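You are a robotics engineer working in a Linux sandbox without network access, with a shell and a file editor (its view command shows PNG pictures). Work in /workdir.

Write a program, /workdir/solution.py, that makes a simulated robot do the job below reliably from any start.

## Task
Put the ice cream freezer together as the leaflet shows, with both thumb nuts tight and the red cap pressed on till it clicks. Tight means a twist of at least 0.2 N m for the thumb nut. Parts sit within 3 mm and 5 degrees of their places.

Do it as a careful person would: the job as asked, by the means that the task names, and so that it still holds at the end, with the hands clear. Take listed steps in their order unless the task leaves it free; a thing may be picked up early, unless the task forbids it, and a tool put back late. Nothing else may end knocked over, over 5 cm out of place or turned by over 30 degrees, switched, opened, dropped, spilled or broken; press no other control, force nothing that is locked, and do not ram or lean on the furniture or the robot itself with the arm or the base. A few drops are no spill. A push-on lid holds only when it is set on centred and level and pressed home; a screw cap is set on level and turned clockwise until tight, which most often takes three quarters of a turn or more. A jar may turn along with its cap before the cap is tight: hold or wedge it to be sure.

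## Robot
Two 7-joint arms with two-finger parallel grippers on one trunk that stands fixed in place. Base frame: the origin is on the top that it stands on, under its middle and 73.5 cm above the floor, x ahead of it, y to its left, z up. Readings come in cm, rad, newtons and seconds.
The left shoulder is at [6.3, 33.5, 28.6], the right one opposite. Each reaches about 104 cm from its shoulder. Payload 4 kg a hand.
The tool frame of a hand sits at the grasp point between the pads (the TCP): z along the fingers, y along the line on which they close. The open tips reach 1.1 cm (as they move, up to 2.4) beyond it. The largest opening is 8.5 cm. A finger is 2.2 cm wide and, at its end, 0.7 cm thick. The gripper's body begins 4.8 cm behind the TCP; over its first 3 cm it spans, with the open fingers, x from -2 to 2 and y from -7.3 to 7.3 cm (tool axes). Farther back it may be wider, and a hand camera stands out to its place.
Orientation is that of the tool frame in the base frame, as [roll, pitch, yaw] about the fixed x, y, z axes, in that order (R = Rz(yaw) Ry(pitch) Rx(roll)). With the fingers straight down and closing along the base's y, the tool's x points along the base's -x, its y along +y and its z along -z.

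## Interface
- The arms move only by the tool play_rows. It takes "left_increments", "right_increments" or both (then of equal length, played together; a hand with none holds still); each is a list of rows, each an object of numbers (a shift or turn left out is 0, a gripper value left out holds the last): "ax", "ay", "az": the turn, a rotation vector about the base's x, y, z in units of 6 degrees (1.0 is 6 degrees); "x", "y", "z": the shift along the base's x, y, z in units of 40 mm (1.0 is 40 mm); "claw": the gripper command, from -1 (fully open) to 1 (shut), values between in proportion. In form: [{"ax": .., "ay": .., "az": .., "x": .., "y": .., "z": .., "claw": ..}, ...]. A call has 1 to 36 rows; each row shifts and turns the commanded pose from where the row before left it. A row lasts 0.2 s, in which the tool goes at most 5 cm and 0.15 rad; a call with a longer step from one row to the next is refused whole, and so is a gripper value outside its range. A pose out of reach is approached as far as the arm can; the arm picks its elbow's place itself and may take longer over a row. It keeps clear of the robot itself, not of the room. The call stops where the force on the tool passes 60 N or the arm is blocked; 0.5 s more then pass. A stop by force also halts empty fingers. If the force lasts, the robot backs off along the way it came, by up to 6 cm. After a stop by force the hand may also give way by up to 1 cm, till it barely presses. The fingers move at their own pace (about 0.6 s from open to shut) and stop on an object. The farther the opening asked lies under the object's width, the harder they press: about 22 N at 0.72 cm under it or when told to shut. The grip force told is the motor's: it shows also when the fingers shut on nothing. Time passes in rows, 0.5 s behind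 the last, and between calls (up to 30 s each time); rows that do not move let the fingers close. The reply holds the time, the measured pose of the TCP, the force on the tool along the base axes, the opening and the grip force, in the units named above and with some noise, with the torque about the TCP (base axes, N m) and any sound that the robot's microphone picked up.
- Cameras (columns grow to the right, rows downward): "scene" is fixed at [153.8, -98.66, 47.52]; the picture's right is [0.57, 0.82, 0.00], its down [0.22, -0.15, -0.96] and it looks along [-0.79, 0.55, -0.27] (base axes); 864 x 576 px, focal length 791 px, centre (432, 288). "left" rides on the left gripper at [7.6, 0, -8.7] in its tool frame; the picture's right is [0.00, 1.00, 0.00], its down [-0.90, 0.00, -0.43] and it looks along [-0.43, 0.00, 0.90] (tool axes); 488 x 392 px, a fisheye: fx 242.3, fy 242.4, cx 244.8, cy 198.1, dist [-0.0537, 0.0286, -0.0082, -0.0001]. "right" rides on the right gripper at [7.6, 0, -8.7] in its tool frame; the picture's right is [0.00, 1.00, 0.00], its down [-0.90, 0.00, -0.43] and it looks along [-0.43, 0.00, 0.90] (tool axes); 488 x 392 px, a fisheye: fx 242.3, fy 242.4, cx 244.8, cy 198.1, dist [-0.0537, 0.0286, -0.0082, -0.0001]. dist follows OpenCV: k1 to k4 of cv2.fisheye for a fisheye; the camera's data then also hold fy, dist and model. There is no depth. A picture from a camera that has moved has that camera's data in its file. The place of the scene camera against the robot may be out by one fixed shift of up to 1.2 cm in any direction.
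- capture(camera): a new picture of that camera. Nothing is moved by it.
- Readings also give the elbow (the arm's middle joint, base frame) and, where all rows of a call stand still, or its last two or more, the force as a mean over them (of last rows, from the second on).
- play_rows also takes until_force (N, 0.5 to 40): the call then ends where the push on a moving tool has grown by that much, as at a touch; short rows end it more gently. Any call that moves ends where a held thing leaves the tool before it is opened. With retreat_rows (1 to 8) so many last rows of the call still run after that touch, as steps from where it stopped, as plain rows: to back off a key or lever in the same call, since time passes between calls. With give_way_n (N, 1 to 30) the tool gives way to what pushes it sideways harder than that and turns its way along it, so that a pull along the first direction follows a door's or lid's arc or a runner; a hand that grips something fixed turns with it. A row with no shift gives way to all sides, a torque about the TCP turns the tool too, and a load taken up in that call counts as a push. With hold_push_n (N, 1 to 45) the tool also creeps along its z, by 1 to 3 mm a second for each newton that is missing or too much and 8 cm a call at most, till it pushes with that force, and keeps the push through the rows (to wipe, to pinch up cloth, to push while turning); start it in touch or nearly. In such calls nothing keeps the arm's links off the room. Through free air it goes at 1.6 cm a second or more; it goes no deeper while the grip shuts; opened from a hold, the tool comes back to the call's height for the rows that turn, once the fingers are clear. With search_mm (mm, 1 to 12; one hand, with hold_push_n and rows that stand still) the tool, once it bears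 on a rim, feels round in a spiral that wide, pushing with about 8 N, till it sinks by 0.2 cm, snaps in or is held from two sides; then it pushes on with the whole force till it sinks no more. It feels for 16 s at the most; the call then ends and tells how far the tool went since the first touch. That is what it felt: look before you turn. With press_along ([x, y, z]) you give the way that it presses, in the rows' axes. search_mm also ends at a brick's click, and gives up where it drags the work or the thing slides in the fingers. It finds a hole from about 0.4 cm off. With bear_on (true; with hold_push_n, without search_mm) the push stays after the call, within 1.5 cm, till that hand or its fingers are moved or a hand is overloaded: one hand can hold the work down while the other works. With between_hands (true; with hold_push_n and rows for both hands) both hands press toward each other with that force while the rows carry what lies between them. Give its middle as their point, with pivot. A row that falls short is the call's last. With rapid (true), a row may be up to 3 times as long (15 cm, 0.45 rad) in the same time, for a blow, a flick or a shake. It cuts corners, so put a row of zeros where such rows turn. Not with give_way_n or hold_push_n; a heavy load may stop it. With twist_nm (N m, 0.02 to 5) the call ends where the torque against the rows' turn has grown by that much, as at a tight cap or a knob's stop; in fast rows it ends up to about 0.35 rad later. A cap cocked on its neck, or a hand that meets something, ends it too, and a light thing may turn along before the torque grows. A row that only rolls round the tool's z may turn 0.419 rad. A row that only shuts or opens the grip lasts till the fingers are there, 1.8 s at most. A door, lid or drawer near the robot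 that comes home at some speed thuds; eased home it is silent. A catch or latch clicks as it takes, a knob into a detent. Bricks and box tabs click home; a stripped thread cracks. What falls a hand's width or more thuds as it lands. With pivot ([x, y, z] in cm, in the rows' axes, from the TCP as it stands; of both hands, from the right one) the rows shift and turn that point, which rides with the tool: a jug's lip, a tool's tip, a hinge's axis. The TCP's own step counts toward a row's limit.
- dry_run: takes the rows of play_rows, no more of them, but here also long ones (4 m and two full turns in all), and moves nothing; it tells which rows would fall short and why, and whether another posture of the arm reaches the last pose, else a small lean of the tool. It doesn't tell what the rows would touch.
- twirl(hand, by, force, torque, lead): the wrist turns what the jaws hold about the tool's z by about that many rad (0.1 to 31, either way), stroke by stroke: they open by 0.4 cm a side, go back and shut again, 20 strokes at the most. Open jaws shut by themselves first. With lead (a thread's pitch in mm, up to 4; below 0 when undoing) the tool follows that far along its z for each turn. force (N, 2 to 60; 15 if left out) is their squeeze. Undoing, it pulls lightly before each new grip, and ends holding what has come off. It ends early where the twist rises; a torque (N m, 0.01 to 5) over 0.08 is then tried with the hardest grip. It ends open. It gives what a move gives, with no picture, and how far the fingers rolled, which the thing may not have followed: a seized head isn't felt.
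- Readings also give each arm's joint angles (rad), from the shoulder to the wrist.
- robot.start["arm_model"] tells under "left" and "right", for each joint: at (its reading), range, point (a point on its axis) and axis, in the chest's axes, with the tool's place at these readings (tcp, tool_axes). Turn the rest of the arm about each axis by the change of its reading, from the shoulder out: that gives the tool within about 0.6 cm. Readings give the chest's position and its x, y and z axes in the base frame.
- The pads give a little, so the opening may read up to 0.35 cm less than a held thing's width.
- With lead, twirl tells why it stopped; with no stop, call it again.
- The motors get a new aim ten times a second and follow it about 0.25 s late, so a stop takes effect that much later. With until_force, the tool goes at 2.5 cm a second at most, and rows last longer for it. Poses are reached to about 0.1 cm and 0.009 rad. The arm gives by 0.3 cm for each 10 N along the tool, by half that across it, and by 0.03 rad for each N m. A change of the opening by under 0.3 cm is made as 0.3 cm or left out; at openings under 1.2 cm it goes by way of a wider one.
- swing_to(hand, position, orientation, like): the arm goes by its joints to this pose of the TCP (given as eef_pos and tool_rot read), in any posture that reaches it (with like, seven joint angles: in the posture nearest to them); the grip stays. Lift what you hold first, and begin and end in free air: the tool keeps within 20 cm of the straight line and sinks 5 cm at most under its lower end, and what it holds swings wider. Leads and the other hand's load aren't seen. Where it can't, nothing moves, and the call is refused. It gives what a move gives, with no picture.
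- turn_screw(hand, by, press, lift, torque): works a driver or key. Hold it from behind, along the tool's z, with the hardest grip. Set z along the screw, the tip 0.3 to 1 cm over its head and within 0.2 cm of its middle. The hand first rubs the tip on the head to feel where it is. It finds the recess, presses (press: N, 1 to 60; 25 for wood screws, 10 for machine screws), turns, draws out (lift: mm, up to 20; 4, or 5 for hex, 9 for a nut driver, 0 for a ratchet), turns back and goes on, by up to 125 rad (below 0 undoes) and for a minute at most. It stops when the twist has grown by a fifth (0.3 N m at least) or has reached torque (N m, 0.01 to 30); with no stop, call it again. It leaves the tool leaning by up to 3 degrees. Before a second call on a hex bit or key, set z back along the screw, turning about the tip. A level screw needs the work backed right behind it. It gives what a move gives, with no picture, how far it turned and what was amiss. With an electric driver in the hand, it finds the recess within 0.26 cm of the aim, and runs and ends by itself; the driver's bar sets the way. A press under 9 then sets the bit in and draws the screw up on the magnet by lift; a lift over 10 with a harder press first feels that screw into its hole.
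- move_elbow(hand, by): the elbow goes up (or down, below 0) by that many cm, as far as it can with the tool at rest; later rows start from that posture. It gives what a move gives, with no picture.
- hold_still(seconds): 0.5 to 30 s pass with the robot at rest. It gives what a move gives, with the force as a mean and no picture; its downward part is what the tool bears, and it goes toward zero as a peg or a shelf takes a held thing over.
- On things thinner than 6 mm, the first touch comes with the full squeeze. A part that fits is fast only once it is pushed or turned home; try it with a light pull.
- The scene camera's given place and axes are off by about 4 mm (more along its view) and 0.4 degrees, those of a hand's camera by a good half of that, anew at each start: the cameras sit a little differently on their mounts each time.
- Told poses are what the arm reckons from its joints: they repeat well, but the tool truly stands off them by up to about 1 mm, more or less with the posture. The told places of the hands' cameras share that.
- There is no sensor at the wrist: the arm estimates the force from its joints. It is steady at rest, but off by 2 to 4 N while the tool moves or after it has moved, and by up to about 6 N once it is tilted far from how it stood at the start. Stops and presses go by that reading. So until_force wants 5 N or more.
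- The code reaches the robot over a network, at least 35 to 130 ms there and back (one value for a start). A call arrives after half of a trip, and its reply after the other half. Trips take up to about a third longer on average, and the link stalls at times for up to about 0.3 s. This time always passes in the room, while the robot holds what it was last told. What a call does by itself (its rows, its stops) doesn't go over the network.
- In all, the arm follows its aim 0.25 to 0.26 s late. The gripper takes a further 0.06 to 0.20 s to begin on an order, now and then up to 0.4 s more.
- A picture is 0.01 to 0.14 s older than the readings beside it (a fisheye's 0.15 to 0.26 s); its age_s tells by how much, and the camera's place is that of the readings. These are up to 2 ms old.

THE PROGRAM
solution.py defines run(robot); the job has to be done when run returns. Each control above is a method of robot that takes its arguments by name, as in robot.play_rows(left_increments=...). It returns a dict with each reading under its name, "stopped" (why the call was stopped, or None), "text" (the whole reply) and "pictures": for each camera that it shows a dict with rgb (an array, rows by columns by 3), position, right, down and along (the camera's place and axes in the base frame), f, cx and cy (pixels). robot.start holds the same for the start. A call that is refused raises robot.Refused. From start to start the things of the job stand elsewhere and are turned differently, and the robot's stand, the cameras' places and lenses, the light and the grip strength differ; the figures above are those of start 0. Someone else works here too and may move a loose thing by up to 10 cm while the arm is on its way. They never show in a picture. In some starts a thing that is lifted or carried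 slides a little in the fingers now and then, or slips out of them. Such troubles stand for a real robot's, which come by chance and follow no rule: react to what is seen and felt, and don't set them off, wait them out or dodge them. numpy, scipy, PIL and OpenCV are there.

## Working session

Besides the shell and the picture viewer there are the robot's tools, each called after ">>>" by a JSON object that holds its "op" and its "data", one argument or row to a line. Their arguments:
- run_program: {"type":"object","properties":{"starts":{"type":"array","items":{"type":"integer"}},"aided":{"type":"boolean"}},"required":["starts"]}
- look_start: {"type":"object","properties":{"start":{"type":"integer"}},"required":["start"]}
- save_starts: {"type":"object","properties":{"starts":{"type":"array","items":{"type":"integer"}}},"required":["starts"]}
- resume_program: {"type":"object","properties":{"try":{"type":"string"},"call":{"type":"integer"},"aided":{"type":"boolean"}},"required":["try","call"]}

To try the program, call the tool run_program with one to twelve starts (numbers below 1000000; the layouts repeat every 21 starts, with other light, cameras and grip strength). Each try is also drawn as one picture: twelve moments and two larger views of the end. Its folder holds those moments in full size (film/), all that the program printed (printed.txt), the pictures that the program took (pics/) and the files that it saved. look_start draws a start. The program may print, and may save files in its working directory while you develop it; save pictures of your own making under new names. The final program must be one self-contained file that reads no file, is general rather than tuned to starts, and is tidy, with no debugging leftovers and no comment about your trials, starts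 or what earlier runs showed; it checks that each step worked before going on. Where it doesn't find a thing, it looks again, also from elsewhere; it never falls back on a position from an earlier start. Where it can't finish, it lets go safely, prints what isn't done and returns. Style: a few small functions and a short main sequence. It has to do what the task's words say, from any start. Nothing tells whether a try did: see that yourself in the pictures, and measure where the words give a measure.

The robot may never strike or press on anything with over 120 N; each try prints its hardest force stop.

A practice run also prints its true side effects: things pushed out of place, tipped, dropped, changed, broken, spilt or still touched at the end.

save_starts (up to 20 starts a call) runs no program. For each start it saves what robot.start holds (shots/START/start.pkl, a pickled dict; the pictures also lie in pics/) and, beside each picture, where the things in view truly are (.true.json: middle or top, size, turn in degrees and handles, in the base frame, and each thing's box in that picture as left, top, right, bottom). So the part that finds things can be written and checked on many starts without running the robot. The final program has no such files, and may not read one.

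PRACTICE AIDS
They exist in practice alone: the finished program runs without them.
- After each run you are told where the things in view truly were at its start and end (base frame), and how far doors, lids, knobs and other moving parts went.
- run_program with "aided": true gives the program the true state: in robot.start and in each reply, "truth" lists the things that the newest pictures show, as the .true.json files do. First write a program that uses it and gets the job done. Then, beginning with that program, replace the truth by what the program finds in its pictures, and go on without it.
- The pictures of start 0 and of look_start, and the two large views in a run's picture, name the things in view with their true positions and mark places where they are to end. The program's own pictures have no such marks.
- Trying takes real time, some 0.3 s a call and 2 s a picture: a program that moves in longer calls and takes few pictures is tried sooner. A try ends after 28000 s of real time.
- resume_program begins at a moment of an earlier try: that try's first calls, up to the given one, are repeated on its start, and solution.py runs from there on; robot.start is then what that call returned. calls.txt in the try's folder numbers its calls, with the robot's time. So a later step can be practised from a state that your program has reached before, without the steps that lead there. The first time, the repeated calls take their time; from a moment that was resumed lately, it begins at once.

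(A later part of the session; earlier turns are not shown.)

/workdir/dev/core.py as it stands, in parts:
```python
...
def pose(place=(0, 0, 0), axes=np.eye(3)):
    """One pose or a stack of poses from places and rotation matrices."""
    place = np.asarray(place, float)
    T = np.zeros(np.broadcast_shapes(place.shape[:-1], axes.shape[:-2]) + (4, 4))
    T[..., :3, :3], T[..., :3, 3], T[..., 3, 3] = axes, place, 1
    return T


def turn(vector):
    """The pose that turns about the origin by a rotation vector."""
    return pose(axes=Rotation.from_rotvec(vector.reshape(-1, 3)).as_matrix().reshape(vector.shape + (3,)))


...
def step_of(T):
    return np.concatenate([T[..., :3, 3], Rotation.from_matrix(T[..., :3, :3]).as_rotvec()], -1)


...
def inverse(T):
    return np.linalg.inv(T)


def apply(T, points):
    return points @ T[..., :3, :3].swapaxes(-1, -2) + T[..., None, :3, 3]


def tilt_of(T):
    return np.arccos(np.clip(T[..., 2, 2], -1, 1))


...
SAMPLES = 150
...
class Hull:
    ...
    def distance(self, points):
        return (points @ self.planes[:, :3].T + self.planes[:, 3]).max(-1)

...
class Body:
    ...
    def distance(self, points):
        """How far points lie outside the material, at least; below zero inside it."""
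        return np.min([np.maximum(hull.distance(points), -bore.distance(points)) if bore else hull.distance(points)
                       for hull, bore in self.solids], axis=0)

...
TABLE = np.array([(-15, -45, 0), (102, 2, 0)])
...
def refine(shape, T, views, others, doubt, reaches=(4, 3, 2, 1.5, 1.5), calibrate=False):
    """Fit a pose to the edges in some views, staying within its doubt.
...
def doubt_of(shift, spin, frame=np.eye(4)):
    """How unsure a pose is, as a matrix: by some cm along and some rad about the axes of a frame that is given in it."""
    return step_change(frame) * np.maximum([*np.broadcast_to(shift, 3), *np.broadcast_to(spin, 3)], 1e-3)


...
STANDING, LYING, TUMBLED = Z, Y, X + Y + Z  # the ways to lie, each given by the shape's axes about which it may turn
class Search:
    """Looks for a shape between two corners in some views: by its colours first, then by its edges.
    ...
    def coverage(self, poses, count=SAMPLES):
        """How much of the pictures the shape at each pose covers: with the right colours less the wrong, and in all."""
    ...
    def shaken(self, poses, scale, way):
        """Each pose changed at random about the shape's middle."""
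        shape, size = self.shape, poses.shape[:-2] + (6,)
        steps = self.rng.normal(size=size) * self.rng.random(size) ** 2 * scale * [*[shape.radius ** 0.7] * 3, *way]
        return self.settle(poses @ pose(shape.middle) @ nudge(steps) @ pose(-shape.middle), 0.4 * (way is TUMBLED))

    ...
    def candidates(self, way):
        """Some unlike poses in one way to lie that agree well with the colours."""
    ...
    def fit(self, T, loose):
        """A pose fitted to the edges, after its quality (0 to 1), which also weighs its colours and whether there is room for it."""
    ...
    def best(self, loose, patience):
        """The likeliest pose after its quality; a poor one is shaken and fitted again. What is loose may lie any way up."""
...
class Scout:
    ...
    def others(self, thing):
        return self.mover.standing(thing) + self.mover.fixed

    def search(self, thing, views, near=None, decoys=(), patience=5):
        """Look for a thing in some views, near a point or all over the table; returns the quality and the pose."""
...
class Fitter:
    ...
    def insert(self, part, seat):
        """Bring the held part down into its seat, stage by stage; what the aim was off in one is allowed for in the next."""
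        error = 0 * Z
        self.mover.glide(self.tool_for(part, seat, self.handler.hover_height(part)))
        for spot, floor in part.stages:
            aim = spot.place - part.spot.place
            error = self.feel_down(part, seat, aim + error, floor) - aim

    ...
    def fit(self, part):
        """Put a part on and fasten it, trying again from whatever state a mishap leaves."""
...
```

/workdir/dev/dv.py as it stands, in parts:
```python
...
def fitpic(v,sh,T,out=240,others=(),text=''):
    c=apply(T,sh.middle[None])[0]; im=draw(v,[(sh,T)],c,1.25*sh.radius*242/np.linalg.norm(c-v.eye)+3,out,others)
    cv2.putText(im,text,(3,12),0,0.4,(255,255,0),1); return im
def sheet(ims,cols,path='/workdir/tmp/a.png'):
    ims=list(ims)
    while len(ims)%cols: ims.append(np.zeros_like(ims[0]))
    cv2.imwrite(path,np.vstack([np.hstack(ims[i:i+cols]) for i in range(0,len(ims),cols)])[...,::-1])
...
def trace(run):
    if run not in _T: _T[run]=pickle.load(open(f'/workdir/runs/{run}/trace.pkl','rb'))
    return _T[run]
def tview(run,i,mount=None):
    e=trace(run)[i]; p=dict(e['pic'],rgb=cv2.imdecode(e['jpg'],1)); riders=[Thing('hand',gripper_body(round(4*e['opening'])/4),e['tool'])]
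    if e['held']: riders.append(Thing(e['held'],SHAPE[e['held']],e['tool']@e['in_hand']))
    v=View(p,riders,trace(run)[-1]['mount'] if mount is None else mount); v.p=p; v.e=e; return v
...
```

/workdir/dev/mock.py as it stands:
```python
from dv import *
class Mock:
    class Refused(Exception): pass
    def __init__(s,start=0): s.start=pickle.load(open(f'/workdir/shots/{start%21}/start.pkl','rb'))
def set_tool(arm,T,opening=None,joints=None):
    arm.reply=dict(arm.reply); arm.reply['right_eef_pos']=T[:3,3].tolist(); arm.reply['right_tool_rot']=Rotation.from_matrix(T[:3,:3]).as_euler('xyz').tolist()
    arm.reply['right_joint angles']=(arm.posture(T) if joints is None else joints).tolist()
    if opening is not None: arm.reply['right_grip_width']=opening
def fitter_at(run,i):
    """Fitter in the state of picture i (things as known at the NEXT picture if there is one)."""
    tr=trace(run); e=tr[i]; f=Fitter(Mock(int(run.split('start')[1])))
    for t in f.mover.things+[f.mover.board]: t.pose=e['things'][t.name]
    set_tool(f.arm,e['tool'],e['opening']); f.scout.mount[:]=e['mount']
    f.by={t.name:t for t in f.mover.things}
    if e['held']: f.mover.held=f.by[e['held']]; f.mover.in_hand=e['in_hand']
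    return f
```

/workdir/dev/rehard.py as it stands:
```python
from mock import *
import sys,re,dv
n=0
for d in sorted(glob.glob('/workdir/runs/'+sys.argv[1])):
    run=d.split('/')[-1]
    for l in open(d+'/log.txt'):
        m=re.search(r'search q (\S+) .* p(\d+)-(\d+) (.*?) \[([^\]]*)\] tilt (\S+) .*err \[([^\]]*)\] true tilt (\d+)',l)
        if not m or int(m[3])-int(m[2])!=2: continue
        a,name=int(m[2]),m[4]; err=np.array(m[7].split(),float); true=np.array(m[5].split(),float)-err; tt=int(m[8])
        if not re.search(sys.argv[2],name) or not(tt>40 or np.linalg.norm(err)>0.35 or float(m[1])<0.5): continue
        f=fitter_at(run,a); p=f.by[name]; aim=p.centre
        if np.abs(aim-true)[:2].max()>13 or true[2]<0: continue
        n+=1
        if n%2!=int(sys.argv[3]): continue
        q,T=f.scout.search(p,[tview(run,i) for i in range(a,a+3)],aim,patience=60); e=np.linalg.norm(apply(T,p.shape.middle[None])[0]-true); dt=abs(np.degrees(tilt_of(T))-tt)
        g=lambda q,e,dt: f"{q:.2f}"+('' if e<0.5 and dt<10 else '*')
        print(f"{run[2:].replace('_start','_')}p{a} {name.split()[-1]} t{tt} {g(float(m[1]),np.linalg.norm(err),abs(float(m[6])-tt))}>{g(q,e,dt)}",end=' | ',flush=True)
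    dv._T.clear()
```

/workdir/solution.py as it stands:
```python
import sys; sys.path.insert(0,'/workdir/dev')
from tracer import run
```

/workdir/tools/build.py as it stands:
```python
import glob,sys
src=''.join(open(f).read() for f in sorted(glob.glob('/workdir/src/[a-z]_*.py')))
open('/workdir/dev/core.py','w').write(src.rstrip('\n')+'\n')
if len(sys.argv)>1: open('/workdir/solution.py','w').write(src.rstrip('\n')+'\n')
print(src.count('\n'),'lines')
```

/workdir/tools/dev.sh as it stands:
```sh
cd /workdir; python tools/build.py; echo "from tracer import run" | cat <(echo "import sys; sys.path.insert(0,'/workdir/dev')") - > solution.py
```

```bash
cd /workdir && cat dev/dv.py dev/tracer.py; grep -n "search q" runs/034_start1/log.txt | cut -c1-220 | head -40
```

```text
from core import *
from collect import from_truth
import pickle,glob,time
np.set_printoptions(precision=2,suppress=True,linewidth=170)
def load(s):
    D=pickle.load(open(f'/workdir/data/{s}.pkl','rb')); mount=pose(); V=[]
    for p in D['shots']:
        v=View(p,[Thing('hand',gripper_body(round(4*p['opening'])/4),p['tool'])],mount); v.p=p; v.tag=p['tag']; V.append(v)
    return V,D['truth'],mount
def draw(v,pairs,centre,half,out=300,others=()):
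    c=v.project(np.asarray(centre,float)[None])[0]; sc=out/(2*half)
    M=np.array([[sc,0,out/2-sc*c[0]],[0,sc,out/2-sc*c[1]]])
    im=cv2.warpAffine(v.p['rgb'],M,(out,out),flags=cv2.INTER_CUBIC)
    for sh,T in pairs:
        i,w=outline(sh,T,v,others)
        for (x,y),s in zip(v.project(sh.edge[i],T)*sc+M[:,2],w):
            if abs(x)<5000 and abs(y)<5000: cv2.circle(im,(int(round(x)),int(round(y))),1 if sc>7 else 0,(255,0,255) if s==1 else (0,255,255),-1)
    return im
def fitpic(v,sh,T,out=240,others=(),text=''):
    c=apply(T,sh.middle[None])[0]; im=draw(v,[(sh,T)],c,1.25*sh.radius*242/np.linalg.norm(c-v.eye)+3,out,others)
    cv2.putText(im,text,(3,12),0,0.4,(255,255,0),1); return im
def sheet(ims,cols,path='/workdir/tmp/a.png'):
    ims=list(ims)
    while len(ims)%cols: ims.append(np.zeros_like(ims[0]))
    cv2.imwrite(path,np.vstack([np.hstack(ims[i:i+cols]) for i in range(0,len(ims),cols)])[...,::-1])
STARTS=sorted(int(f.split('/')[-1][:-4]) for f in glob.glob('/workdir/data/*.pkl'))
NAMES={'tub':'pine','can':'cream can','dasher':'dasher','lid':'can lid','bridge':'top bridge','crank':'freezer crank','red cap':'crank cap','board':'blue'}
SHAPE={'tub':TUB,'can':CAN,'dasher':DASHER,'lid':LID,'bridge':BRIDGE,'crank':CRANK,'red cap':CAP,'board':BOARD,'first thumb nut':NUT,'second thumb nut':NUT}
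_T={}
def trace(run):
    if run not in _T: _T[run]=pickle.load(open(f'/workdir/runs/{run}/trace.pkl','rb'))
    return _T[run]
def tview(run,i,mount=None):
    e=trace(run)[i]; p=dict(e['pic'],rgb=cv2.imdecode(e['jpg'],1)); riders=[Thing('hand',gripper_body(round(4*e['opening'])/4),e['tool'])]
    if e['held']: riders.append(Thing(e['held'],SHAPE[e['held']],e['tool']@e['in_hand']))
    v=View(p,riders,trace(run)[-1]['mount'] if mount is None else mount); v.p=p; v.e=e; return v
def true_of(e,name,near):
    ts=[t for t in e['truth'] if t['name'].startswith(NAMES.get(name,'thumb'))]
    return min(ts,key=lambda t:np.linalg.norm(np.subtract(near,t['centre']))) if ts else None
"""Wraps core with logging (log.txt) and picture keeping (trace.pkl)."""
import core,time,pickle,traceback,functools,os
from core import *
np.set_printoptions(precision=2,suppress=True,linewidth=200)
NAMES={'tub':'pine','can':'cream can','dasher':'dasher','lid':'can lid','bridge':'top bridge','crank':'freezer crank','red cap':'crank cap'}
S=dict(truth=[],t0=time.time(),arm=None,n=0,depth=0,pics=[],fits=[],last=None)
def log(*a):
    t=S['arm'].reply['time_s'] if S['arm'] else 0
    print(f"[{t:6.1f} {time.time()-S['t0']:4.0f} #{S['n']}]",' '*S['depth'],*a,file=open('log.txt','a'))
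def versus(thing,T=None):
    T=thing.pose if T is None else T
    if T is None: return 'none'
    c=T[:3]@np.append(thing.shape.middle,1); key=NAMES.get(thing.name,'thumb')
    ts=[t for t in S['truth'] if t['name'].startswith(key) and 'centre' in t]
    s=f"{thing.name} {c} tilt {np.degrees(tilt_of(T)):.1f} yaw {np.degrees(yaw_of(T)):.1f}"
    if ts:
        t=min(ts,key=lambda t:np.linalg.norm(c-t['centre'])); s+=f" | err {c-t['centre']} true tilt {t['tilt']} yaw {t['yaw']}"
    return s
def wrap(cls,name,after=None,enter=False):
    f=getattr(cls,name)
    @functools.wraps(f)
    def g(self,*a,**k):
        if enter: log('>',name,*[x.name for x in a if isinstance(x,Thing)]); S['depth']+=1
        try: r=f(self,*a,**k)
        except Trouble as e:
            if enter: log('! ',name,e)
            raise
        finally:
            if enter: S['depth']-=1
        if after:
            s=after(self,r,*a,**k)
            if s: log(name,s)
        return r
    setattr(cls,name,g)
class Robot:
    def __init__(s,r): s._r=r; s.start=r.start; s.Refused=r.Refused
    def __getattr__(s,n):
        f=getattr(s._r,n)
        def g(**k):
            try: r=f(**k)
            except s.Refused as e: log('   ~ REFUSED',n,e,S['arm'].read('joint angles'),np.round(k.get('like',0),2),np.round(k.get('position',0),1)); raise
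            S['n']+=1
            if n=='capture': S['truth']=r.get('truth',[]); S['last']=r['pictures'][k['camera']]
            else:
                extra=[l for l in r['text'].splitlines() if l.startswith(('heard','fingers rolled','strokes'))]
                st=r['stopped'] or ''
                if extra or st and 'as much as was asked' not in st: log('   ~',n,extra,st[:110])
            return r
        return g
def on_snap(self,v):
    m=self.mover; S['pics'].append(dict(pic={k:x for k,x in S['last'].items() if k!='rgb'},jpg=cv2.imencode('.png',S['last']['rgb'])[1],tool=v.riders[0].pose,opening=self.arm.opening,mount=self.mount.copy(),truth=S['truth'],
        held=m.held and m.held.name,in_hand=m.in_hand,n=S['n'],things={t.name:t.pose for t in m.things+[m.board]})); v.index=len(S['pics'])-1
_refine=core.refine
def refine2(*a,**k):
    r=_refine(*a,**k); S['fits'].append(r[1]); return r
core.refine=refine2
_refit=core.refit; S['refits']=[]
def refit2(*a,**k):
    r=_refit(*a,**k); S['refits'].append(r[1]); return r
core.refit=refit2
def shares():
    f=S['fits'][:]; S['fits'].clear(); return f"fit {max(f):.2f}/{len(f)}" if f else ''
def install():
    wrap(Scout,'snap',on_snap)
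    wrap(Scout,'survey',lambda s,r: f"mount {step_of(s.mount)*[1,1,1,57,57,57]}\n"+'\n'.join('      '+versus(t) for t in s.mover.things),True)
    wrap(Scout,'search',lambda s,r,t,views,*a,**k: f"q {r[0]:.2f} {shares()} p{views[0].index}-{views[-1].index} "+versus(t,r[1]))
    wrap(Scout,'locate',None,True)
    wrap(Scout,'track',lambda s,r,t,views,*a,**k: f"{r} {shares()} p{views[-1].index} "+versus(t))
    def load(s,r,views,**k):
        f=S['refits'][-3:]; S['fits'].clear(); h=s.mover.in_hand
        return f"fits {np.array(f)} p{views[-1].index} in hand {h[:3,3]} z {np.degrees(h[:2,2])} "+versus(s.mover.held,views[-1].riders[0].pose@h)
    wrap(Scout,'gauge_load',load)
    wrap(Handler,'choose_grasp',lambda s,r,p,*a: f"{r} cost {p.costs[r[0]]:.1f} lean {np.degrees(lean_of(p.grasps[r[0]])):.0f} tool tilt {np.degrees(lean_of(p.pose@p.grasps[r[0]])):.0f} q {s.arm.posture(p.pose@p.grasps[r[0]]).round(1)}")
    wrap(Handler,'pick',lambda s,r,*a: f"opening {s.arm.opening}",True); wrap(Handler,'set_down',None,True)
    def low(s,r,*goals):
        goal=goals[-1]; x=f"short {(s.arm.tool-goal)[:3,3]} F {s.arm.read('contact_force')}"
        return x+(f" part at {(s.arm.tool@s.mover.in_hand)[:3,3]}" if s.mover.held else '')
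    wrap(Handler,'lower',low)
    for n in ('sight','insert','fit','tighten','press_home'): wrap(Fitter,n,None,True)
    wrap(Handler,'get_clear',None,True); wrap(Mover,'follow',lambda s,r,legs: s.held and f"{['swing' if l.ndim==1 else l[:3,3].round(0).tolist() for l in legs]}")
    wrap(Fitter,'check_seated',lambda s,r,p,*a: f"{r} off seat {p.pose[:3,3]-p.seats(s.tub)[0,:3,3]} off tub {p.pose[:2,3]-s.tub.pose[:2,3]}")
    init=Fitter.__init__
    def init2(self,robot): init(self,robot); S['arm']=self.arm; S['fitter']=self
    Fitter.__init__=init2
def run(robot,main=None):
    install()
    try: (main or core.run)(Robot(robot))
    except Exception: print(traceback.format_exc()[-700:]); log(traceback.format_exc())
    pickle.dump(S['pics'],open('trace.pkl','wb')); log('end')
3:[  53.7   33 #28]   search q 0.52 fit 0.60/10 p0-7 tub [ 47.97 -16.44   9.96] tilt 0.0 yaw -179.7 | err [-0.13  0.06 -0.04] true tilt 0 yaw 0.0
4:[  80.5   70 #40]   search q 0.66 fit 0.78/18 p0-11 can [ 29.46 -10.31   7.35] tilt 0.3 yaw 0.4 | err [-0.04 -0.11  0.05] true tilt 0 yaw 97.0
5:[  80.5  103 #40]   search q 0.64 fit 0.66/16 p0-11 dasher [ -3.17 -15.77   2.13] tilt 100.2 yaw 100.2 | err [0.13 0.03 0.13] true tilt 100 yaw 100.0
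6:[  80.5  136 #40]   search q 0.77 fit 0.77/16 p0-11 bridge [ 71.78 -23.99   2.26] tilt 0.2 yaw 0.3 | err [-0.12 -0.09 -0.04] true tilt 0 yaw 0.0
7:[  80.5  174 #40]   search q 0.74 fit 0.75/16 p0-11 lid [ 19.08 -31.04   2.47] tilt 0.1 yaw 169.7 | err [-0.12 -0.04  0.07] true tilt 0 yaw 0.0
8:[  80.5  207 #40]   search q 0.76 fit 0.76/16 p0-11 crank [ 71.31 -31.96   4.04] tilt 0.9 yaw -54.3 | err [-0.19 -0.16 -0.06] true tilt 0 yaw -54.0
9:[  80.5  238 #40]   search q 0.64 fit 0.74/16 p0-11 first thumb nut [ 43.87 -33.13   1.89] tilt 1.3 yaw 106.1 | err [-0.13 -0.03 -0.11] true tilt 0 yaw 119.0
10:[  80.5  267 #40]   search q 0.71 fit 0.76/16 p0-11 second thumb nut [ 50.46 -34.8    1.88] tilt 0.5 yaw 162.0 | err [-0.14 -0.1  -0.12] true tilt 0 yaw 66.0
11:[  80.5  296 #40]   search q 0.84 fit 0.84/16 p0-11 red cap [ 57.23 -28.95   2.09] tilt 0.6 yaw 158.7 | err [-0.17 -0.05 -0.01] true tilt 0 yaw 67.0
24:[ 138.1  324 #53]    search q 0.70 fit 0.70/16 p12-14 can [ 29.51 -10.31   7.32] tilt 0.4 yaw -177.9 | err [ 0.01 -0.11  0.02] true tilt 0 yaw 97.0
37:[ 184.1  360 #79]    search q 0.61 fit 0.61/16 p17-19 can [ 29.74 -19.15   7.27] tilt 0.8 yaw -88.9 | err [-0.06 -0.05 -0.03] true tilt 0 yaw 104.0
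56:[ 288.3  431 #130]    search q 0.59 fit 0.61/16 p26-28 dasher [ -3.13 -15.77   1.99] tilt 100.4 yaw 100.0 | err [ 0.17  0.03 -0.01] true tilt 100 yaw 100.0
68:[ 354.8  491 #159]    search q 0.54 fit 0.65/76 p31-33 dasher [ 7.7  -4.73  2.21] tilt 100.8 yaw 133.3 | err [-0.   -0.03  0.21] true tilt 101 yaw 134.0
69:[ 377.1  530 #168]    search q 0.35 fit 0.76/152 p34-36 dasher [ 38.84 -22.24  15.83] tilt 27.5 yaw -146.5 | err [ 31.14 -17.54  13.83] true tilt 101 yaw 134.0
70:[ 406.8  579 #177]    search q 0.09 fit 0.30/152 p37-39 dasher [ 26.1  -30.07  11.32] tilt 43.8 yaw 93.6 | err [ 18.4  -25.37   9.32] true tilt 101 yaw 134.0
71:[ 471.2  633 #203]    search q 0.55 fit 0.65/46 p40-47 dasher [ 7.77 -4.72  2.26] tilt 101.0 yaw 133.8 | err [ 0.07 -0.02  0.26] true tilt 101 yaw 134.0
72:[ 500.2  668 #212]    search q 0.18 fit 0.30/152 p48-50 dasher [16.44 -0.28  8.95] tilt 36.7 yaw -64.6 | err [8.74 4.42 6.95] true tilt 101 yaw 134.0
73:[ 555.5  745 #237]    search q 0.23 fit 0.65/92 p51-58 dasher [ 8.88 -4.77 11.15] tilt 175.0 yaw -169.8 | err [ 1.18 -0.07  9.15] true tilt 101 yaw 134.0
74:[ 589.8  775 #249]    search q 0.53 fit 0.63/76 p59-61 dasher [ 7.76 -4.69  2.21] tilt 100.3 yaw 133.4 | err [0.06 0.01 0.21] true tilt 101 yaw 134.0
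75:[ 618.6  799 #259]    search q 0.43 fit 0.54/76 p62-64 dasher [ 7.8  -4.64  2.03] tilt 100.7 yaw -45.9 | err [0.1  0.06 0.03] true tilt 101 yaw 134.0
78:[ 658.0  849 #274]    search q 0.35 fit 0.57/152 p65-67 dasher [ 7.4  -4.89  3.31] tilt 90.1 yaw 129.6 | err [-0.3  -0.19  1.31] true tilt 101 yaw 134.0
79:[ 692.0  876 #287]    search q 0.51 fit 0.61/76 p68-70 dasher [ 7.72 -4.71  2.13] tilt 100.5 yaw 133.5 | err [ 0.02 -0.01  0.13] true tilt 101 yaw 134.0
82:[ 736.2  922 #302]    search q 0.49 fit 0.58/76 p71-73 dasher [ 7.72 -4.71  2.05] tilt 100.5 yaw 133.7 | err [ 0.02 -0.01  0.05] true tilt 101 yaw 134.0
85:[ 771.0  960 #313]    search q 0.44 fit 0.53/76 p74-76 dasher [ 7.82 -4.68  2.21] tilt 99.4 yaw 133.8 | err [0.12 0.02 0.21] true tilt 101 yaw 134.0
88:[ 819.5 1002 #330]    search q 0.51 fit 0.62/76 p77-79 dasher [ 7.84 -4.63  2.02] tilt 100.5 yaw -46.3 | err [0.14 0.07 0.02] true tilt 101 yaw 134.0
91:[ 862.0 1039 #347]    search q 0.40 fit 0.47/152 p80-82 dasher [ 8.4  -4.15  2.35] tilt 99.8 yaw 133.6 | err [0.7  0.55 0.35] true tilt 101 yaw 134.0
92:[ 895.5 1070 #360]    search q 0.50 fit 0.62/76 p83-85 dasher [ 7.82 -4.63  2.1 ] tilt 100.6 yaw -46.2 | err [0.12 0.07 0.1 ] true tilt 101 yaw 134.0
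95:[ 936.1 1104 #374]    search q 0.43 fit 0.52/76 p86-88 dasher [ 7.73 -4.71  2.21] tilt 99.6 yaw 133.4 | err [ 0.03 -0.01  0.21] true tilt 101 yaw 134.0
98:[ 974.9 1138 #389]    search q 0.33 fit 0.39/152 p89-91 dasher [ 7.36 -4.9   3.46] tilt 88.3 yaw 129.3 | err [-0.34 -0.2   1.46] true tilt 101 yaw 134.0
99:[ 996.9 1158 #398]    search q 0.44 fit 0.60/152 p92-94 dasher [ 38.28 -20.7    6.94] tilt 122.5 yaw 154.5 | err [ 30.58 -16.     4.94] true tilt 101 yaw 134.0
100:[1027.2 1178 #410]    search q 0.14 fit 0.32/152 p95-97 dasher [47.55 -9.45  4.39] tilt 82.9 yaw 144.3 | err [39.85 -4.75  2.39] true tilt 101 yaw 134.0
101:[1079.0 1207 #437]    search q 0.54 fit 0.67/46 p98-105 dasher [ 7.7  -4.71  2.4 ] tilt 100.3 yaw -46.0 | err [ 0.   -0.01  0.4 ] true tilt 101 yaw 134.0
102:[1107.2 1224 #447]    search q 0.46 fit 0.54/76 p106-108 dasher [ 7.85 -4.62  2.12] tilt 100.6 yaw 133.4 | err [0.15 0.08 0.12] true tilt 101 yaw 134.0
105:[1149.6 1254 #462]    search q 0.48 fit 0.58/76 p109-111 dasher [ 7.79 -4.7   2.16] tilt 99.5 yaw 133.8 | err [ 0.09 -0.    0.16] true tilt 101 yaw 134.0
```

```bash
cd /workdir && python tools/build.py && cd dev && export OMP_NUM_THREADS=1 && cat > why2.py <<'E'
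from mock import *
import sys,re,dv
for spec in sys.argv[1:]:
    run,a=spec.split(':'); a=int(a)
    l=[l for l in open(f'/workdir/runs/{run}/log.txt') if f' p{a}-{a+2} ' in l][0]
    m=re.search(r'search q (\S+) .* p(\d+)-(\d+) (.*?) \[([^\]]*)\] tilt (\S+) .*err \[([^\]]*)\] true tilt (\d+)',l)
    name=m[4]; err=np.array(m[7].split(),float); true=np.array(m[5].split(),float)-err; tt=int(m[8])
    f=fitter_at(run,a); p=f.by[name]; aim=p.centre; views=[tview(run,i) for i in range(a,a+3)]
    low,high=np.clip([aim-13,aim+13],*TABLE); top=min(2+1.1*p.shape.radius,14)*Z
    s=Search(p.shape,low,high+top,views,f.scout.others(p),f.mover.board)
    def parts(T):
        r,w=s.coverage(T[None]); skin=apply(T,p.shape.skin[:SAMPLES])
        gaps=[t.shape.distance(apply(inverse(t.pose),skin)) for t in (s.board,*s.known)]
        return f"col {r[0]/w[0]:.2f} sunk "+str({t.name:round(float(np.mean(g<-0.3)),2) for t,g in zip((s.board,*s.known),gaps) if (g<-0.3).any()})
    print(spec,name,'old',m[1],'true',true,tt)
    for way,n in ((STANDING,'S'),(LYING,'L'),(TUMBLED,'T')):
        for T in s.candidates(way):
            q,F=s.fit(T,True); flip=pose(p.shape.middle)@turn(np.pi*X)@pose(-p.shape.middle); q2,F2=s.fit(F@flip,True)
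            e=lambda T:np.linalg.norm(apply(T,p.shape.middle[None])[0]-true)
            if min(e(T),e(F))<6: print('  ',n,f"cand e {e(T):.1f} t {np.degrees(tilt_of(T)):.0f} -> q {q:.2f} e {e(F):.1f} t {np.degrees(tilt_of(F)):.0f}",parts(F),f"| flip {q2:.2f} e {e(F2):.1f}")
E
(python why2.py 034_start1:62 034_start3:35 > /tmp/a.txt &  python why2.py 032_start24:27 034_start2:96 > /tmp/b.txt; wait); cat /tmp/a.txt /tmp/b.txt
```

```text
1459 lines
034_start1:62 dasher old 0.43 true [ 7.7 -4.7  2. ] 101
   L cand e 1.7 t 90 -> q 0.18 e 1.5 t 92 col 0.34 sunk {'mast': 0.09} | flip 0.08 e 1.4
   L cand e 3.9 t 90 -> q 0.08 e 3.9 t 90 col 0.34 sunk {'mast': 0.23} | flip 0.00 e 4.0
   L cand e 1.8 t 90 -> q 0.17 e 1.6 t 91 col 0.33 sunk {'mast': 0.07} | flip 0.04 e 1.6
   T cand e 2.0 t 97 -> q 0.15 e 1.8 t 98 col 0.26 sunk {'mast': 0.04} | flip 0.07 e 1.8
   T cand e 4.1 t 87 -> q 0.07 e 4.0 t 88 col 0.29 sunk {'mast': 0.29} | flip 0.00 e 4.0
   T cand e 1.4 t 103 -> q 0.11 e 1.4 t 104 col 0.22 sunk {'mast': 0.05} | flip 0.02 e 1.5
034_start3:35 dasher old 0.60 true [  1.5 -22.3   2. ] 100
   L cand e 1.8 t 90 -> q 0.23 e 1.7 t 91 col 0.46 sunk {} | flip 0.11 e 1.5
   T cand e 1.9 t 105 -> q 0.20 e 1.7 t 107 col 0.35 sunk {} | flip 0.07 e 1.7
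032_start24:27 dasher old 0.64 true [  1.5 -22.3   2. ] 100
   L cand e 1.7 t 90 -> q 0.29 e 1.4 t 92 col 0.43 sunk {} | flip 0.12 e 1.3
   T cand e 1.2 t 94 -> q 0.33 e 0.9 t 93 col 0.45 sunk {} | flip 0.08 e 0.8
034_start2:96 dasher old 0.43 true [ 1.8 -9.3  2. ] 101
   L cand e 1.7 t 90 -> q 0.25 e 1.3 t 91 col 0.43 sunk {'mast': 0.08} | flip 0.10 e 1.1
   L cand e 1.7 t 90 -> q 0.26 e 1.5 t 90 col 0.44 sunk {'mast': 0.09} | flip 0.09 e 1.5
   L cand e 1.7 t 90 -> q 0.19 e 1.4 t 94 col 0.41 sunk {'mast': 0.08} | flip 0.08 e 1.3
   L cand e 1.7 t 90 -> q 0.26 e 1.4 t 91 col 0.44 sunk {'mast': 0.09} | flip 0.09 e 1.4
   T cand e 1.0 t 92 -> q 0.14 e 1.0 t 92 col 0.25 sunk {} | flip 0.04 e 1.0
```

```bash
cd /workdir && sed -i 's/^STANDING, LYING, TUMBLED = Z, Y, X + Y + Z .*/STANDING, LYING, TUMBLED = Z, Y + X \/ 2, X + Y + Z  # the ways to lie, each given by how freely the shape turns about its axes/' src/c_vision.py && python tools/build.py && cd dev && export OMP_NUM_THREADS=1 && (python why2.py 034_start1:62 034_start3:35 > /tmp/a.txt &  python why2.py 032_start24:27 034_start2:96 > /tmp/b.txt; wait); cat /tmp/a.txt /tmp/b.txt
```

```text
1459 lines
034_start1:62 dasher old 0.43 true [ 7.7 -4.7  2. ] 101
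   L cand e 0.2 t 102 -> q 0.32 e 0.2 t 101 col 0.52 sunk {'mast': 0.09} | flip 0.07 e 0.4
   L cand e 4.4 t 71 -> q 0.18 e 4.3 t 71 col 0.36 sunk {'mast': 0.07} | flip 0.04 e 4.3
   L cand e 3.7 t 111 -> q 0.10 e 3.7 t 112 col 0.31 sunk {'mast': 0.19} | flip 0.00 e 3.7
   T cand e 2.0 t 97 -> q 0.15 e 1.8 t 98 col 0.26 sunk {'mast': 0.04} | flip 0.07 e 1.8
   T cand e 4.1 t 87 -> q 0.07 e 4.0 t 88 col 0.29 sunk {'mast': 0.29} | flip 0.00 e 4.0
   T cand e 1.4 t 103 -> q 0.11 e 1.4 t 104 col 0.22 sunk {'mast': 0.05} | flip 0.02 e 1.5
034_start3:35 dasher old 0.60 true [  1.5 -22.3   2. ] 100
   L cand e 0.5 t 99 -> q 0.32 e 0.3 t 101 col 0.50 sunk {} | flip 0.09 e 0.3
   T cand e 1.9 t 105 -> q 0.20 e 1.7 t 107 col 0.35 sunk {} | flip 0.07 e 1.7
032_start24:27 dasher old 0.64 true [  1.5 -22.3   2. ] 100
   L cand e 0.3 t 102 -> q 0.33 e 0.3 t 102 col 0.47 sunk {} | flip 0.07 e 0.3
   T cand e 1.2 t 94 -> q 0.33 e 0.9 t 93 col 0.45 sunk {} | flip 0.08 e 0.8
034_start2:96 dasher old 0.43 true [ 1.8 -9.3  2. ] 101
   L cand e 0.3 t 102 -> q 0.43 e 0.1 t 101 col 0.65 sunk {'mast': 0.09} | flip 0.10 e 0.2
   L cand e 0.3 t 99 -> q 0.34 e 0.1 t 100 col 0.62 sunk {'mast': 0.09} | flip 0.10 e 0.2
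   L cand e 0.4 t 100 -> q 0.41 e 0.1 t 101 col 0.65 sunk {'mast': 0.09} | flip 0.10 e 0.2
   L cand e 0.2 t 101 -> q 0.43 e 0.1 t 101 col 0.65 sunk {'mast': 0.09} | flip 0.10 e 0.2
   T cand e 1.0 t 92 -> q 0.14 e 1.0 t 92 col 0.25 sunk {} | flip 0.04 e 1.0
```

```bash
cd /workdir/dev && export OMP_NUM_THREADS=1 && (timeout 560 python rehard.py '03[24]*' 'dasher' 0 > /tmp/a.txt & timeout 560 python rehard.py '03[24]*' 'dasher' 1 > /tmp/b.txt; wait); cat /tmp/a.txt; echo; cat /tmp/b.txt
```

```text
2_24p21 dasher t100 0.30*>0.63 | 2_24p27 dasher t100 0.64>0.42 | 2_41p21 dasher t100 0.56>0.57 | 4_1p31 dasher t101 0.54>0.54 | 4_1p48 dasher t101 0.18*>0.45 | 4_1p62 dasher t101 0.43>0.44 | 4_1p68 dasher t101 0.51>0.51 | 4_1p74 dasher t101 0.44>0.42 | 4_1p80 dasher t101 0.40*>0.48 | 4_1p86 dasher t101 0.43>0.44 | 4_1p92 dasher t101 0.44*>0.52 | 4_1p109 dasher t101 0.48>0.45 | 4_2p42 dasher t101 0.31*>0.50 | 4_2p48 dasher t101 0.29*>0.48 | 4_2p62 dasher t101 0.45>0.45 | 4_2p79 dasher t101 0.43>0.45 | 4_2p93 dasher t101 0.48>0.49 | 4_3p21 dasher t100 0.39*>0.62 | 
2_22p21 dasher t100 0.56>0.56 | 2_24p24 dasher t100 0.62>0.62 | 2_40p21 dasher t101 0.46>0.64 | 4_1p26 dasher t100 0.59>0.59 | 4_1p34 dasher t101 0.35*>0.48 | 4_1p59 dasher t101 0.53>0.53 | 4_1p65 dasher t101 0.35*>0.49 | 4_1p71 dasher t101 0.49>0.50 | 4_1p77 dasher t101 0.51>0.41 | 4_1p83 dasher t101 0.50>0.52 | 4_1p89 dasher t101 0.33*>0.48 | 4_1p106 dasher t101 0.46>0.46 | 4_2p37 dasher t100 0.57>0.57 | 4_2p45 dasher t101 0.42>0.43 | 4_2p59 dasher t101 0.20*>0.46 | 4_2p65 dasher t101 0.22*>0.49 | 4_2p82 dasher t101 0.32*>0.45 | 4_2p96 dasher t101 0.43>0.44 | 4_3p35 dasher t100 0.60>0.61 | 
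```

```bash
cd /workdir/dev && export OMP_NUM_THREADS=1 && cat > /tmp/t.py <<'E'
import sys; sys.path.insert(0,'/workdir/dev')
from mock import *
run,a='032_start24',27
f=fitter_at(run,a); p=f.by['dasher']; views=[tview(run,i) for i in range(a,a+3)]
q,T=f.scout.search(p,views,p.centre,patience=60)
old=trace(run)[a+3]['things']['dasher']
print(q,step_of(inverse(old)@T)); print(T[:3,:3],old[:3,:3])
sheet([fitpic(v,DASHER,P,300) for P in (T,old) for v in views],3)
E
python /tmp/t.py
```

```text
0.4170072465061041 [ 0.14 -0.27  0.25 -0.07  0.12  3.11]
[[ 0.08  0.15 -0.99]
 [ 0.9   0.42  0.14]
 [ 0.43 -0.9  -0.1 ]] [[-0.04 -0.22 -0.98]
 [-0.92 -0.38  0.13]
 [-0.4   0.9  -0.18]]
```

View /workdir/tmp/a.png

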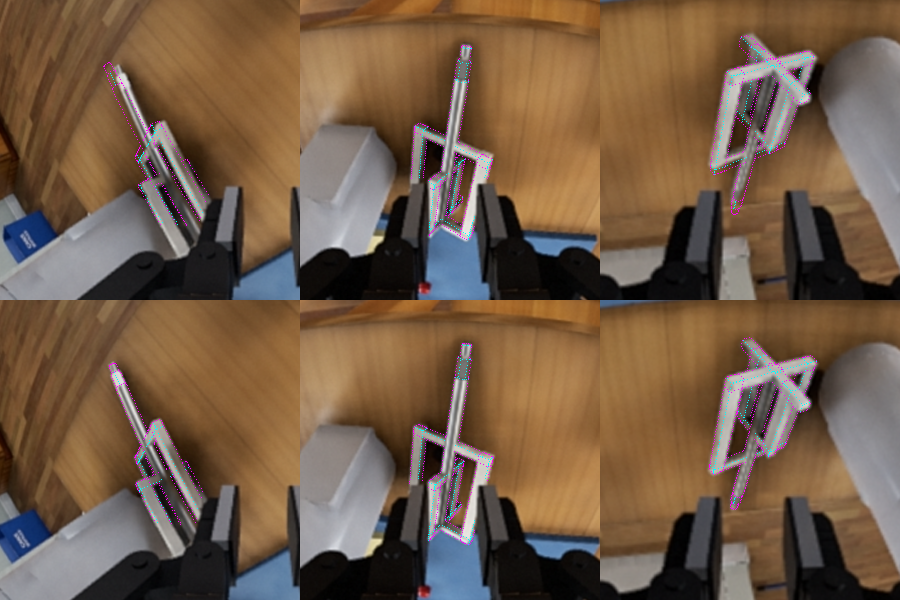

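```bash
cd /workdir/dev && export OMP_NUM_THREADS=1 && cat > /tmp/t.py <<'E'
import sys; sys.path.insert(0,'/workdir/dev')
from mock import *
import core
for run,a in eval(sys.argv[1]):
    f=fitter_at(run,a); p=f.by['dasher']; views=[tview(run,i) for i in range(a,a+3)]; aim=p.centre
    low,high=np.clip([aim-13,aim+13],*TABLE); top=min(2+1.1*p.shape.radius,14)*Z
    s=Search(p.shape,low,high+top,views,f.scout.others(p),f.mover.board)
    for way in (Y+X/2,np.array([.5,1,.5])):
        core.LYING=way; out=[]
        for seed in range(4):
            s.rng=np.random.default_rng(seed); c=s.candidates(way); out.append(max(s.fit(T,True)[0] for T in c))
        print(run,a,way,np.array(out))
    q,T=s.best(True,0); print(' best0',round(q,2))
    for r0 in (9.7,6,4,2.5):
        out=[]
        s.rng=np.random.default_rng(1)
        for k in range(16):
            S=s.shaken(T,3/p.shape.radius**.85,TUMBLED)
            doubt=doubt_of(0.3*p.shape.radius**.5,0.3)
            out.append(refine(p.shape,S,views,s.known,doubt,np.geomspace(r0,1.5,6))[1])
        print('  reach',r0,np.sort(out)[::-1][:8])
E
(python /tmp/t.py "[('032_start24',27),('034_start1',77)]" > /tmp/a.txt & python /tmp/t.py "[('034_start3',35),('034_start2',45)]" > /tmp/b.txt; wait); cat /tmp/a.txt /tmp/b.txt
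```

```text
032_start24 27 [0.5 1.  0. ] [0.34 0.23 0.3  0.34]
032_start24 27 [0.5 1.  0.5] [0.64 0.25 0.47 0.49]
 best0 0.34
  reach 9.7 [0.54 0.37 0.35 0.34 0.34 0.34 0.32 0.3 ]
  reach 6 [0.37 0.35 0.34 0.34 0.33 0.32 0.32 0.3 ]
  reach 4 [0.36 0.35 0.34 0.33 0.32 0.32 0.3  0.3 ]
  reach 2.5 [0.34 0.34 0.33 0.32 0.32 0.31 0.29 0.28]
034_start1 77 [0.5 1.  0. ] [0.28 0.34 0.3  0.37]
034_start1 77 [0.5 1.  0.5] [0.49 0.5  0.49 0.5 ]
 best0 0.5
  reach 9.7 [0.61 0.48 0.39 0.36 0.31 0.27 0.24 0.24]
  reach 6 [0.56 0.47 0.36 0.31 0.29 0.26 0.24 0.24]
  reach 4 [0.46 0.44 0.32 0.29 0.28 0.25 0.24 0.24]
  reach 2.5 [0.44 0.35 0.31 0.27 0.27 0.25 0.24 0.24]
034_start3 35 [0.5 1.  0. ] [0.32 0.36 0.39 0.33]
034_start3 35 [0.5 1.  0.5] [0.61 0.61 0.61 0.62]
 best0 0.61
  reach 9.7 [0.63 0.61 0.59 0.41 0.28 0.27 0.26 0.25]
  reach 6 [0.62 0.48 0.36 0.34 0.25 0.25 0.24 0.23]
  reach 4 [0.57 0.42 0.34 0.32 0.25 0.24 0.23 0.23]
  reach 2.5 [0.43 0.35 0.33 0.31 0.24 0.23 0.23 0.23]
034_start2 45 [0.5 1.  0. ] [0.43 0.43 0.43 0.43]
034_start2 45 [0.5 1.  0.5] [0.43 0.43 0.42 0.43]
 best0 0.43
  reach 9.7 [0.54 0.54 0.3  0.29 0.28 0.26 0.26 0.25]
  reach 6 [0.54 0.51 0.31 0.29 0.27 0.25 0.24 0.23]
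  reach 4 [0.52 0.46 0.31 0.29 0.27 0.25 0.24 0.23]
  reach 2.5 [0.47 0.37 0.3  0.28 0.27 0.25 0.23 0.22]
```

```bash
cd /workdir && sed -i 's/^STANDING, LYING, TUMBLED = .*/STANDING, LYING, TUMBLED = np.array([(0, 0, 1), (0.5, 1, 0.5), (1, 1, 1)])  # ways to lie: how freely a shape turns about its axes/' src/c_vision.py && python tools/build.py && cd dev && export OMP_NUM_THREADS=1 && cat resurvey.py && (timeout 560 python resurvey.py 032_start24 032_start22 > /tmp/a.txt & timeout 560 python resurvey.py 032_start40 032_start41 > /tmp/b.txt; wait); cat /tmp/a.txt; echo; cat /tmp/b.txt
```

```text
1459 lines
from mock import *
import sys
for run in sys.argv[1:]:
    tr=trace(run); f=fitter_at(run,12); ref={t.name:t.pose for t in f.mover.things}; views=[tview(run,i) for i in range(12)]; out=[]; t0=time.time()
    truth=[t for e in tr[:12] for t in e['truth']]
    for p in f.parts: p.pose=None
    for p in sorted(f.parts,key=lambda p:-p.shape.area):
        q,p.pose=f.scout.search(p,views); t=true_of({'truth':truth},p.name,p.centre); err=np.linalg.norm(p.centre-t['centre'])
        out.append(f"{p.name[:5]} {q:.2f}"+(f" ERR {err:.1f}" if err>0.5 else ''))
    print(run,'|'.join(out),f'{time.time()-t0:.0f}s',flush=True)
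032_start24 can 0.68|dashe 0.66|bridg 0.77|lid 0.85|crank 0.76|first 0.76|secon 0.42|red c 0.80 57s
032_start22 can 0.61|dashe 0.63|bridg 0.76|lid 0.74|crank 0.76|first 0.56|secon 0.56|red c 0.74 54s

032_start40 can 0.59|dashe 0.64|bridg 0.81|lid 0.80|crank 0.63|first 0.70|secon 0.69|red c 0.81 58s
032_start41 can 0.61|dashe 0.58|bridg 0.73|lid 0.71|crank 0.72|first 0.65|secon 0.71|red c 0.81 57s
```

```bash
cd /workdir && bash tools/dev.sh && cat solution.py && cp -r src tmp/src_035
```

```text
1459 lines
import sys; sys.path.insert(0,'/workdir/dev')
from tracer import run
```

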